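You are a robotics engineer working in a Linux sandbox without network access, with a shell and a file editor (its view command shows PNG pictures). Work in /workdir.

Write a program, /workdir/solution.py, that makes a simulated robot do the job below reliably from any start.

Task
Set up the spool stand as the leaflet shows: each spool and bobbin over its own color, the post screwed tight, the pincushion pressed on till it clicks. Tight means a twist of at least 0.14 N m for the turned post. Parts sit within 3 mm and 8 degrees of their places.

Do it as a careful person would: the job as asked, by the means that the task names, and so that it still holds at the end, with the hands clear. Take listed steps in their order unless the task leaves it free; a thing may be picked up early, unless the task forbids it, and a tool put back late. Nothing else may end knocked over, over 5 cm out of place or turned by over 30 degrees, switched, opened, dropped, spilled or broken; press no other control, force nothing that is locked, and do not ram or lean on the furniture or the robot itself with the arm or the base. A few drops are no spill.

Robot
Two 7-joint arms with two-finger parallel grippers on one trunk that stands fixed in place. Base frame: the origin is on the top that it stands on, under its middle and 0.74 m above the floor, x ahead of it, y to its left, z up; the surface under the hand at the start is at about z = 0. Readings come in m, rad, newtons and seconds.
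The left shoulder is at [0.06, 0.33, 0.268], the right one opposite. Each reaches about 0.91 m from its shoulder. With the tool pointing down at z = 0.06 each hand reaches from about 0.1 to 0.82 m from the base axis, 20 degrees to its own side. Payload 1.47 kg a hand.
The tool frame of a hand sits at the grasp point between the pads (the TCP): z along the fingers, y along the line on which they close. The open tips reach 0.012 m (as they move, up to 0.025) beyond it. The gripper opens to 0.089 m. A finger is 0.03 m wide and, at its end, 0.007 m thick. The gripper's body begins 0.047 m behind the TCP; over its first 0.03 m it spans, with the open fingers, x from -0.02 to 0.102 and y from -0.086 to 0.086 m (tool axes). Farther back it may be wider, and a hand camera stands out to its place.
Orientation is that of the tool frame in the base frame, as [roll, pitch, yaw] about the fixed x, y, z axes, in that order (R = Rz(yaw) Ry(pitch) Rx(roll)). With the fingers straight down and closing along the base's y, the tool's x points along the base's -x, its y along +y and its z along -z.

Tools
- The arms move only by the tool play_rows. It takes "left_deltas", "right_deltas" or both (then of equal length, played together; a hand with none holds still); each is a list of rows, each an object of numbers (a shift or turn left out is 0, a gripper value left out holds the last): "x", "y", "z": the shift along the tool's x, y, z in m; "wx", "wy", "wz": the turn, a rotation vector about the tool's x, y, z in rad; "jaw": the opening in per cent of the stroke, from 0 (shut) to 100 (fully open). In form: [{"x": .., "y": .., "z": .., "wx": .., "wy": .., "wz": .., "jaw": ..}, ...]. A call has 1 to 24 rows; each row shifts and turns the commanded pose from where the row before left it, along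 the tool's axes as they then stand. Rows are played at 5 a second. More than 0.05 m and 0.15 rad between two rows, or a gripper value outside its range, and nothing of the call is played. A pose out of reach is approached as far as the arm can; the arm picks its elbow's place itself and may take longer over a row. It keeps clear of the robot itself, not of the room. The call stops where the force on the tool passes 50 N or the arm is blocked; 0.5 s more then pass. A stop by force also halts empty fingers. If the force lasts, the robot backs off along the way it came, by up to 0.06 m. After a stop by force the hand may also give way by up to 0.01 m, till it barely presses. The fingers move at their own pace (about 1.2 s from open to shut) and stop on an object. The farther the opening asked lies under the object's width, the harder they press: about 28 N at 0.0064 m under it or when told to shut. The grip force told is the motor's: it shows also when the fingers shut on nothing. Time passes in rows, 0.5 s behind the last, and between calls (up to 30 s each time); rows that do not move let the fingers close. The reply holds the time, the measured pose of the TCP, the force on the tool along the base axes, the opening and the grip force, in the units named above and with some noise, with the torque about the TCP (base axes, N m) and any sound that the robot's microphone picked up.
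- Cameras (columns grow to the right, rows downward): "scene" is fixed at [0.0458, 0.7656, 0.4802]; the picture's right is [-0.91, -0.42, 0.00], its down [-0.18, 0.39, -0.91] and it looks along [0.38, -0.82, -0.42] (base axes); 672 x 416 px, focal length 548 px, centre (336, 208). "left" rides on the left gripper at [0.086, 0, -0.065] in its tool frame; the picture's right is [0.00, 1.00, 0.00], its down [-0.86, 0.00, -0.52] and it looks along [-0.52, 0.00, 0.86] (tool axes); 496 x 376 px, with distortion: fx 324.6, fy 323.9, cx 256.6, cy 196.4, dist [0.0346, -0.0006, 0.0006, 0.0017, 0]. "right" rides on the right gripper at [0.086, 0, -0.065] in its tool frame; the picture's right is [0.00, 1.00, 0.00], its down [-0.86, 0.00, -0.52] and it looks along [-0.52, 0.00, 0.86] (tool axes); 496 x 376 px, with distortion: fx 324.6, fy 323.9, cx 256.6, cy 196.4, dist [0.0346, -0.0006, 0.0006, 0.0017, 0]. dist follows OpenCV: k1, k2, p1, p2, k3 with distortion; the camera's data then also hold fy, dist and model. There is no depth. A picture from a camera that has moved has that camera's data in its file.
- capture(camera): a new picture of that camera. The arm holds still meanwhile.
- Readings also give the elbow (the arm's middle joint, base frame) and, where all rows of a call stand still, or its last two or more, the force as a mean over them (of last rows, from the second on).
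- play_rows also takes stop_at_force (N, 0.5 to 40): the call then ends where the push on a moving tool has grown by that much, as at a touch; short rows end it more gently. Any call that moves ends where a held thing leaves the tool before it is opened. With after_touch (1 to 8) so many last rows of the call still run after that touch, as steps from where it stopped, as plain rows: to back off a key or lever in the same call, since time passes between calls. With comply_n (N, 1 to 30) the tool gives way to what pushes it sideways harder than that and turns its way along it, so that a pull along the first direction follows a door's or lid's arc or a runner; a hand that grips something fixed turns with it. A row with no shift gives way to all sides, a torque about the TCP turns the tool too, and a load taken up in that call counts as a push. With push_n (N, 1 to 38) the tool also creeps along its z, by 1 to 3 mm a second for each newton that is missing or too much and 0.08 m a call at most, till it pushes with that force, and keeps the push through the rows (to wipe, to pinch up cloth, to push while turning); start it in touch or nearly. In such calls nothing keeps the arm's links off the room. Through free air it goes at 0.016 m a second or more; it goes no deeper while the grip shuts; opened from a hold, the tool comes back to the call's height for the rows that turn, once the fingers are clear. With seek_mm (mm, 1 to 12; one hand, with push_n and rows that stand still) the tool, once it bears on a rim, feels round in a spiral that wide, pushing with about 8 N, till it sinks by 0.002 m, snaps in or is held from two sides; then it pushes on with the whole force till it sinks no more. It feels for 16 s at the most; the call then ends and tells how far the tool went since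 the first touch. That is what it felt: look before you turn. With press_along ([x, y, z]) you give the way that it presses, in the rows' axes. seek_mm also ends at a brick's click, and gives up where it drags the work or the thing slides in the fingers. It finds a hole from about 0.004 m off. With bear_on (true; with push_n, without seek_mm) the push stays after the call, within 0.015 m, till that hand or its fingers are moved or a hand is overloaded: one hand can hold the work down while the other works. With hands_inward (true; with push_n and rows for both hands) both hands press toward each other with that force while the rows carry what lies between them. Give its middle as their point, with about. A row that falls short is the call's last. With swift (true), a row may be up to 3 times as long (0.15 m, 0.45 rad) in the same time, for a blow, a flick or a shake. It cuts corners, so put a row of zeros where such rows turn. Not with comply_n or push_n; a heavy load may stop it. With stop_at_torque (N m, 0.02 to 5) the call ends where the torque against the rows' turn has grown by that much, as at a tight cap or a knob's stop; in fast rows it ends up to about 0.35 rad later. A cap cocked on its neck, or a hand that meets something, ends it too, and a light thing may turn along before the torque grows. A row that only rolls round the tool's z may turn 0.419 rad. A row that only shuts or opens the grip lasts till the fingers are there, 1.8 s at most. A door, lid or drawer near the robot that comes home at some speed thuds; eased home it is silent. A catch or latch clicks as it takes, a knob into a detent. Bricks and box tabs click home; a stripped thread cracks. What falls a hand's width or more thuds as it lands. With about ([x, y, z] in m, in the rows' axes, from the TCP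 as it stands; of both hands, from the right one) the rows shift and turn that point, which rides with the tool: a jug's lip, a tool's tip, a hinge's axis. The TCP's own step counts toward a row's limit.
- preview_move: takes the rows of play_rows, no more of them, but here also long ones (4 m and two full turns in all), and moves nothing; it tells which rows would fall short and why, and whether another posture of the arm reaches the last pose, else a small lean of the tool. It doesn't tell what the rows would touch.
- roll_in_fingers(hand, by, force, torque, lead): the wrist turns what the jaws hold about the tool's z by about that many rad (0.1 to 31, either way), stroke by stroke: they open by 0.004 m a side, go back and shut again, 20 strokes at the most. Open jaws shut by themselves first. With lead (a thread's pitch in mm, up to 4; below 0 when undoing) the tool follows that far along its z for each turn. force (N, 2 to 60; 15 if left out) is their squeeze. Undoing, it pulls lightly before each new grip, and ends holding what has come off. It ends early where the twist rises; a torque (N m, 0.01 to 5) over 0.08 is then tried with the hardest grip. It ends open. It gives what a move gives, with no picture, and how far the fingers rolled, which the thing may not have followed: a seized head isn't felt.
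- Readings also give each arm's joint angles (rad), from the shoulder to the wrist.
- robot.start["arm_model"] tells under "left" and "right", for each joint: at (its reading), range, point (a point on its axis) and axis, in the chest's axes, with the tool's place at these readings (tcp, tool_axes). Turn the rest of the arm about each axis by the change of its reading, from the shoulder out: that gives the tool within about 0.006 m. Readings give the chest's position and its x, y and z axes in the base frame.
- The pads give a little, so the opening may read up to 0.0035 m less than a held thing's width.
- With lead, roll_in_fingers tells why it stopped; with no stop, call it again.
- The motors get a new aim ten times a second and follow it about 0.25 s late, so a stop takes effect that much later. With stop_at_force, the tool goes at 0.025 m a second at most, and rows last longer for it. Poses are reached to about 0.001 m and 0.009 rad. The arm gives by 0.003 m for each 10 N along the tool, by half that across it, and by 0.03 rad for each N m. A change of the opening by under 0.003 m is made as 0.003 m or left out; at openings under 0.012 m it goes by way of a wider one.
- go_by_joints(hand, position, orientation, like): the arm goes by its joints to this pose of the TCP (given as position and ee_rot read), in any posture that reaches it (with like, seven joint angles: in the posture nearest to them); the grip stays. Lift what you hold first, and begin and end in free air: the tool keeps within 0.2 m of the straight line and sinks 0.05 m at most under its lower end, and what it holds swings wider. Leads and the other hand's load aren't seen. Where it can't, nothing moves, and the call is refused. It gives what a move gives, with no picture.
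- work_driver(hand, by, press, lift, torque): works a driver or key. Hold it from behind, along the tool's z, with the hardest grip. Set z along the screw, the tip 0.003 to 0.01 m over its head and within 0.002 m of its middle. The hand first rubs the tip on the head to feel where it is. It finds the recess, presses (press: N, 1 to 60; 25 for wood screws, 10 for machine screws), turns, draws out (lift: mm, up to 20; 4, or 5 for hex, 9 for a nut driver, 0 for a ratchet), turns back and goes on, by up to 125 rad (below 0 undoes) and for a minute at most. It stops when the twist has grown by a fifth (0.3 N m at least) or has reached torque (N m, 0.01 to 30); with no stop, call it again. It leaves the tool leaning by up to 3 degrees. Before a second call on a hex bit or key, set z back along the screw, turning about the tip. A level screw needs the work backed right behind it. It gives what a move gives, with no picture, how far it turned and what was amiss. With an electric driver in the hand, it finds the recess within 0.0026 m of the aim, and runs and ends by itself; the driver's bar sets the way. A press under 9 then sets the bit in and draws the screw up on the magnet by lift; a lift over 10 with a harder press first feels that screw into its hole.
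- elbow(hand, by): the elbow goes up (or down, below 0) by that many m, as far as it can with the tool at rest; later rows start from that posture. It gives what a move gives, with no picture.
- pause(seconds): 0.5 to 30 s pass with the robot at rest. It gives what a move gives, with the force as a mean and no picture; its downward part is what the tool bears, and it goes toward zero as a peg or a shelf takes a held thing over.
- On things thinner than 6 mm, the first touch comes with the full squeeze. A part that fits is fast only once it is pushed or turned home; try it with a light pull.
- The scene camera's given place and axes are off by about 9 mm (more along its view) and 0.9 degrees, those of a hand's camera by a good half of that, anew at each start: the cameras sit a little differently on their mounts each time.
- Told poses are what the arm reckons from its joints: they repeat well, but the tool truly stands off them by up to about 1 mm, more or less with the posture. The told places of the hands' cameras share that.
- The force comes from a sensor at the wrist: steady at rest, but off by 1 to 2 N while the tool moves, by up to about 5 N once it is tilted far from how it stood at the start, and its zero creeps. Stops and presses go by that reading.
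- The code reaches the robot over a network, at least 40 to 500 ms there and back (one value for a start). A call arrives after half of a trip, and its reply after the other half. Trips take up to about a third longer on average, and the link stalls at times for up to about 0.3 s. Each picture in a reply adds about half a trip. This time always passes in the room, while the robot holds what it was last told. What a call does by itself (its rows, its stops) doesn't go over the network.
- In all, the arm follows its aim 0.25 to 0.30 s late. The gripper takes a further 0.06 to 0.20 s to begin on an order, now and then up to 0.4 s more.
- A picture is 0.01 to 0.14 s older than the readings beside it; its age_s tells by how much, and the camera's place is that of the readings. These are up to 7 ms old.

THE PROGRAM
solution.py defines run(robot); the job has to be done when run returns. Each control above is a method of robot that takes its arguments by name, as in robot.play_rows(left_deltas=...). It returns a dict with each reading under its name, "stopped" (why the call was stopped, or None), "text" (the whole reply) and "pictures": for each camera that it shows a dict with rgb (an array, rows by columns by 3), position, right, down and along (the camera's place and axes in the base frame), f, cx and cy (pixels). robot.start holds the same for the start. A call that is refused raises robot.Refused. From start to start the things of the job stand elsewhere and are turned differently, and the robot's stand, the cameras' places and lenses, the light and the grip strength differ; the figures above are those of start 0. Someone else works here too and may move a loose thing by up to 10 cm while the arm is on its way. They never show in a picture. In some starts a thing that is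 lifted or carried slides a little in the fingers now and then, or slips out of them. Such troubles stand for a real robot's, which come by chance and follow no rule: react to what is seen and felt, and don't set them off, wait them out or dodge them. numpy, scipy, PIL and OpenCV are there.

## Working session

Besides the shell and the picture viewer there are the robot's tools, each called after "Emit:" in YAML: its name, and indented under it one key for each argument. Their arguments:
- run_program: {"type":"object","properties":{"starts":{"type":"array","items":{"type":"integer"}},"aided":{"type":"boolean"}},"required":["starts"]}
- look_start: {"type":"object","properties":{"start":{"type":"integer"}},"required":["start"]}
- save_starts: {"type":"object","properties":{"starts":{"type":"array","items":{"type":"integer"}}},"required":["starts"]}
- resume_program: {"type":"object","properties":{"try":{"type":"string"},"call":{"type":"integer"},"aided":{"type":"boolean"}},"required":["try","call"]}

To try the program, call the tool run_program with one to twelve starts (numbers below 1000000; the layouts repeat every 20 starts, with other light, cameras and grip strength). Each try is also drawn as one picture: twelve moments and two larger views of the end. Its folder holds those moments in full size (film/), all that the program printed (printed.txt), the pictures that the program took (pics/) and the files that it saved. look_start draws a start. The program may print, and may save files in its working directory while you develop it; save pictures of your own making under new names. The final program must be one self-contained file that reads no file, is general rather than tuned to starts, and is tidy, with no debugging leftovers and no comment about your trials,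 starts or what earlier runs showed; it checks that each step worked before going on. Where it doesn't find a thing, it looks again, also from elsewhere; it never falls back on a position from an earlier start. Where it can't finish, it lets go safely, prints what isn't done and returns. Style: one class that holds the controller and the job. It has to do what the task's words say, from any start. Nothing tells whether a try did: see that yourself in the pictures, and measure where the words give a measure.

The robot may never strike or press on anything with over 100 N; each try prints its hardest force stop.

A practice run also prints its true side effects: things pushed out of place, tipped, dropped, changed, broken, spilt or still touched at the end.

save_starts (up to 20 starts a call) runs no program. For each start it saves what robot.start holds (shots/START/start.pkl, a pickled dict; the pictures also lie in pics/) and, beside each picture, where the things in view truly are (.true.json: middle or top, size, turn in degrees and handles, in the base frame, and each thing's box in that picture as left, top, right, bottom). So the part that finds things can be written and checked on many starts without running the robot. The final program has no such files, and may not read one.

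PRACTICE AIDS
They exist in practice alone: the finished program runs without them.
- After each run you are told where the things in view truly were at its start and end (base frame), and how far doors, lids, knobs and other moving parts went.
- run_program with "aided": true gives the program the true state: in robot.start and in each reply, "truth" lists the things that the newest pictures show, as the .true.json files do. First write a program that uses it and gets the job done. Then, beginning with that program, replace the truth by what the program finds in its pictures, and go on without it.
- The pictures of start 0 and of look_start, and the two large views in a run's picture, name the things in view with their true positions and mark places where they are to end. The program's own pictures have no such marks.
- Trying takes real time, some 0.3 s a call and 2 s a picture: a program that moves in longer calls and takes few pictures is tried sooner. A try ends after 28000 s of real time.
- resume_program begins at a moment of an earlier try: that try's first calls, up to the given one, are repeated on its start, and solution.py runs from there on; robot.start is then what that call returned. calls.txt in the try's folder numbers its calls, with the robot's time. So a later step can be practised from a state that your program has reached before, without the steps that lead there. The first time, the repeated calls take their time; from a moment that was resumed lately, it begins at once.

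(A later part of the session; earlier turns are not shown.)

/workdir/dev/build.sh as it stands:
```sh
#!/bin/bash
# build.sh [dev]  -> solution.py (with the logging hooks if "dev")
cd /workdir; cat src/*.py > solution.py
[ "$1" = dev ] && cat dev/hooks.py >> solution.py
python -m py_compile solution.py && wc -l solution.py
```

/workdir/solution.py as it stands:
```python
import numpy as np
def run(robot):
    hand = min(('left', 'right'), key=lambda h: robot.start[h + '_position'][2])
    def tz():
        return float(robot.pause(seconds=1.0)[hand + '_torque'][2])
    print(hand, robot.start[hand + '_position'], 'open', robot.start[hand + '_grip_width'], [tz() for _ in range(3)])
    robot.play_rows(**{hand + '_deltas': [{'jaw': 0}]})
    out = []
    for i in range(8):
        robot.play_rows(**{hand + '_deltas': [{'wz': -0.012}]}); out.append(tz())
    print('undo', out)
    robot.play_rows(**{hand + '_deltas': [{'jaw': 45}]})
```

Emit:
resume_program:
  try: "019_start310"
  call: 91

```text
start 310: the program ran to its end; ended at 371 s after 21 calls; force stops 0; side effects: none; picture: runs/022_start310/film.png
truly, at the start (base frame, m): spool stand base middle [0.321, -0.016, 0.041], turned 0.0 degrees; red quilting spool middle [0.275, 0.269, 0.029], turned -114.0 degrees; red bobbin middle [0.243, 0.221, 0.01], turned -103.0 degrees; yellow quilting spool middle [0.377, 0.232, 0.029], turned -164.0 degrees; yellow bobbin middle [0.244, 0.329, 0.01], turned -139.0 degrees; blue quilting spool middle [0.288, 0.125, 0.029], turned -114.0 degrees; blue bobbin middle [0.415, 0.183, 0.011], turned -121.0 degrees; turned post middle [0.39, -0.235, 0.021], turned -21.0 degrees; tomato pincushion middle [0.207, -0.212, 0.023], turned 76.0 degrees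; spool stand leaflet middle [0.556, 0.009, 0.133], turned -88.0 degrees; quilting thread board middle [0.33, 0.21, 0.004], turned -90.0 degrees; pincushion board middle [0.328, -0.218, 0.004], turned -99.0 degrees
truly, at the end (base frame, m): spool stand base middle [0.321, -0.016, 0.041], turned 0.0 degrees; red quilting spool middle [0.275, 0.269, 0.029], turned -114.0 degrees; red bobbin middle [0.243, 0.221, 0.01], turned -103.0 degrees; yellow quilting spool middle [0.377, 0.232, 0.029], turned -164.0 degrees; yellow bobbin middle [0.244, 0.329, 0.01], turned -139.0 degrees; blue quilting spool middle [0.288, 0.125, 0.029], turned -114.0 degrees; blue bobbin middle [0.415, 0.183, 0.011], turned -121.0 degrees; turned post middle [0.321, -0.016, 0.068], turned -95.0 degrees; tomato pincushion middle [0.207, -0.212, 0.023], turned 76.0 degrees; spool stand leaflet middle [0.556, 0.009, 0.133], turned -88.0 degrees; pincushion board middle [0.328, -0.218, 0.004], turned -99.0 degrees; quilting thread board middle [0.33, 0.21, 0.004], turned -90.0 degrees
right [0.3217, -0.0154, 0.1146] open 0.038 [-0.03, -0.03, -0.03]
undo [-0.25, -0.25, -0.21, -0.24, -0.19, -0.21, -0.22, -0.18]
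```

Emit:
resume_program:
  try: "019_start217"
  call: 126

```text
start 217: the program ran to its end; ended at 407 s after 21 calls; force stops 0; side effects: none; picture: runs/023_start217/film.png
truly, at the start (base frame, m): spool stand base middle [0.284, -0.158, 0.041], turned -88.0 degrees; red quilting spool middle [0.309, 0.001, 0.029], turned 4.0 degrees; red bobbin middle [0.366, 0.076, 0.006], turned 177.0 degrees; yellow quilting spool middle [0.276, 0.155, 0.029], turned -133.0 degrees; yellow bobbin middle [0.304, 0.099, 0.014], turned 14.0 degrees; blue quilting spool middle [0.223, 0.036, 0.029], turned 40.0 degrees; turned post middle [0.236, -0.262, 0.019], turned 15.0 degrees; tomato pincushion middle [0.216, -0.328, 0.032], turned 101.0 degrees; spool stand leaflet middle [0.488, -0.179, 0.133], turned -94.0 degrees; pincushion board middle [0.28, -0.35, 0.004], turned -90.0 degrees; quilting thread board middle [0.257, 0.051, 0.004], turned -88.0 degrees
truly, at the end (base frame, m): spool stand base middle [0.284, -0.158, 0.041], turned -88.0 degrees; red quilting spool middle [0.309, 0.001, 0.029], turned 4.0 degrees; red bobbin middle [0.366, 0.076, 0.006], turned 177.0 degrees; yellow quilting spool middle [0.276, 0.155, 0.029], turned -133.0 degrees; yellow bobbin middle [0.304, 0.099, 0.014], turned 14.0 degrees; blue quilting spool middle [0.223, 0.036, 0.029], turned 40.0 degrees; turned post middle [0.284, -0.158, 0.068], turned -93.0 degrees; tomato pincushion middle [0.216, -0.328, 0.032], turned 101.0 degrees; spool stand leaflet middle [0.488, -0.179, 0.133], turned -94.0 degrees; pincushion board middle [0.28, -0.35, 0.004], turned -90.0 degrees; quilting thread board middle [0.257, 0.051, 0.004], turned -88.0 degrees
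left [0.2841, -0.1574, 0.1221] open 0.0384 [0.0, -0.01, -0.01]
undo [-0.25, -0.2, -0.23, -0.24, -0.23, -0.2, -0.19, -0.19]
```

```bash
cd /workdir; bash dev/build.sh; md5sum solution.py src_018/final.txt runs/019_start318/solution.py runs/018_start200/solution.py
```

```text
1987 solution.py
0188f8a47970d2ecf16909aa74c615f9  solution.py
0188f8a47970d2ecf16909aa74c615f9  src_018/final.txt
0188f8a47970d2ecf16909aa74c615f9  runs/019_start318/solution.py
0188f8a47970d2ecf16909aa74c615f9  runs/018_start200/solution.py
```

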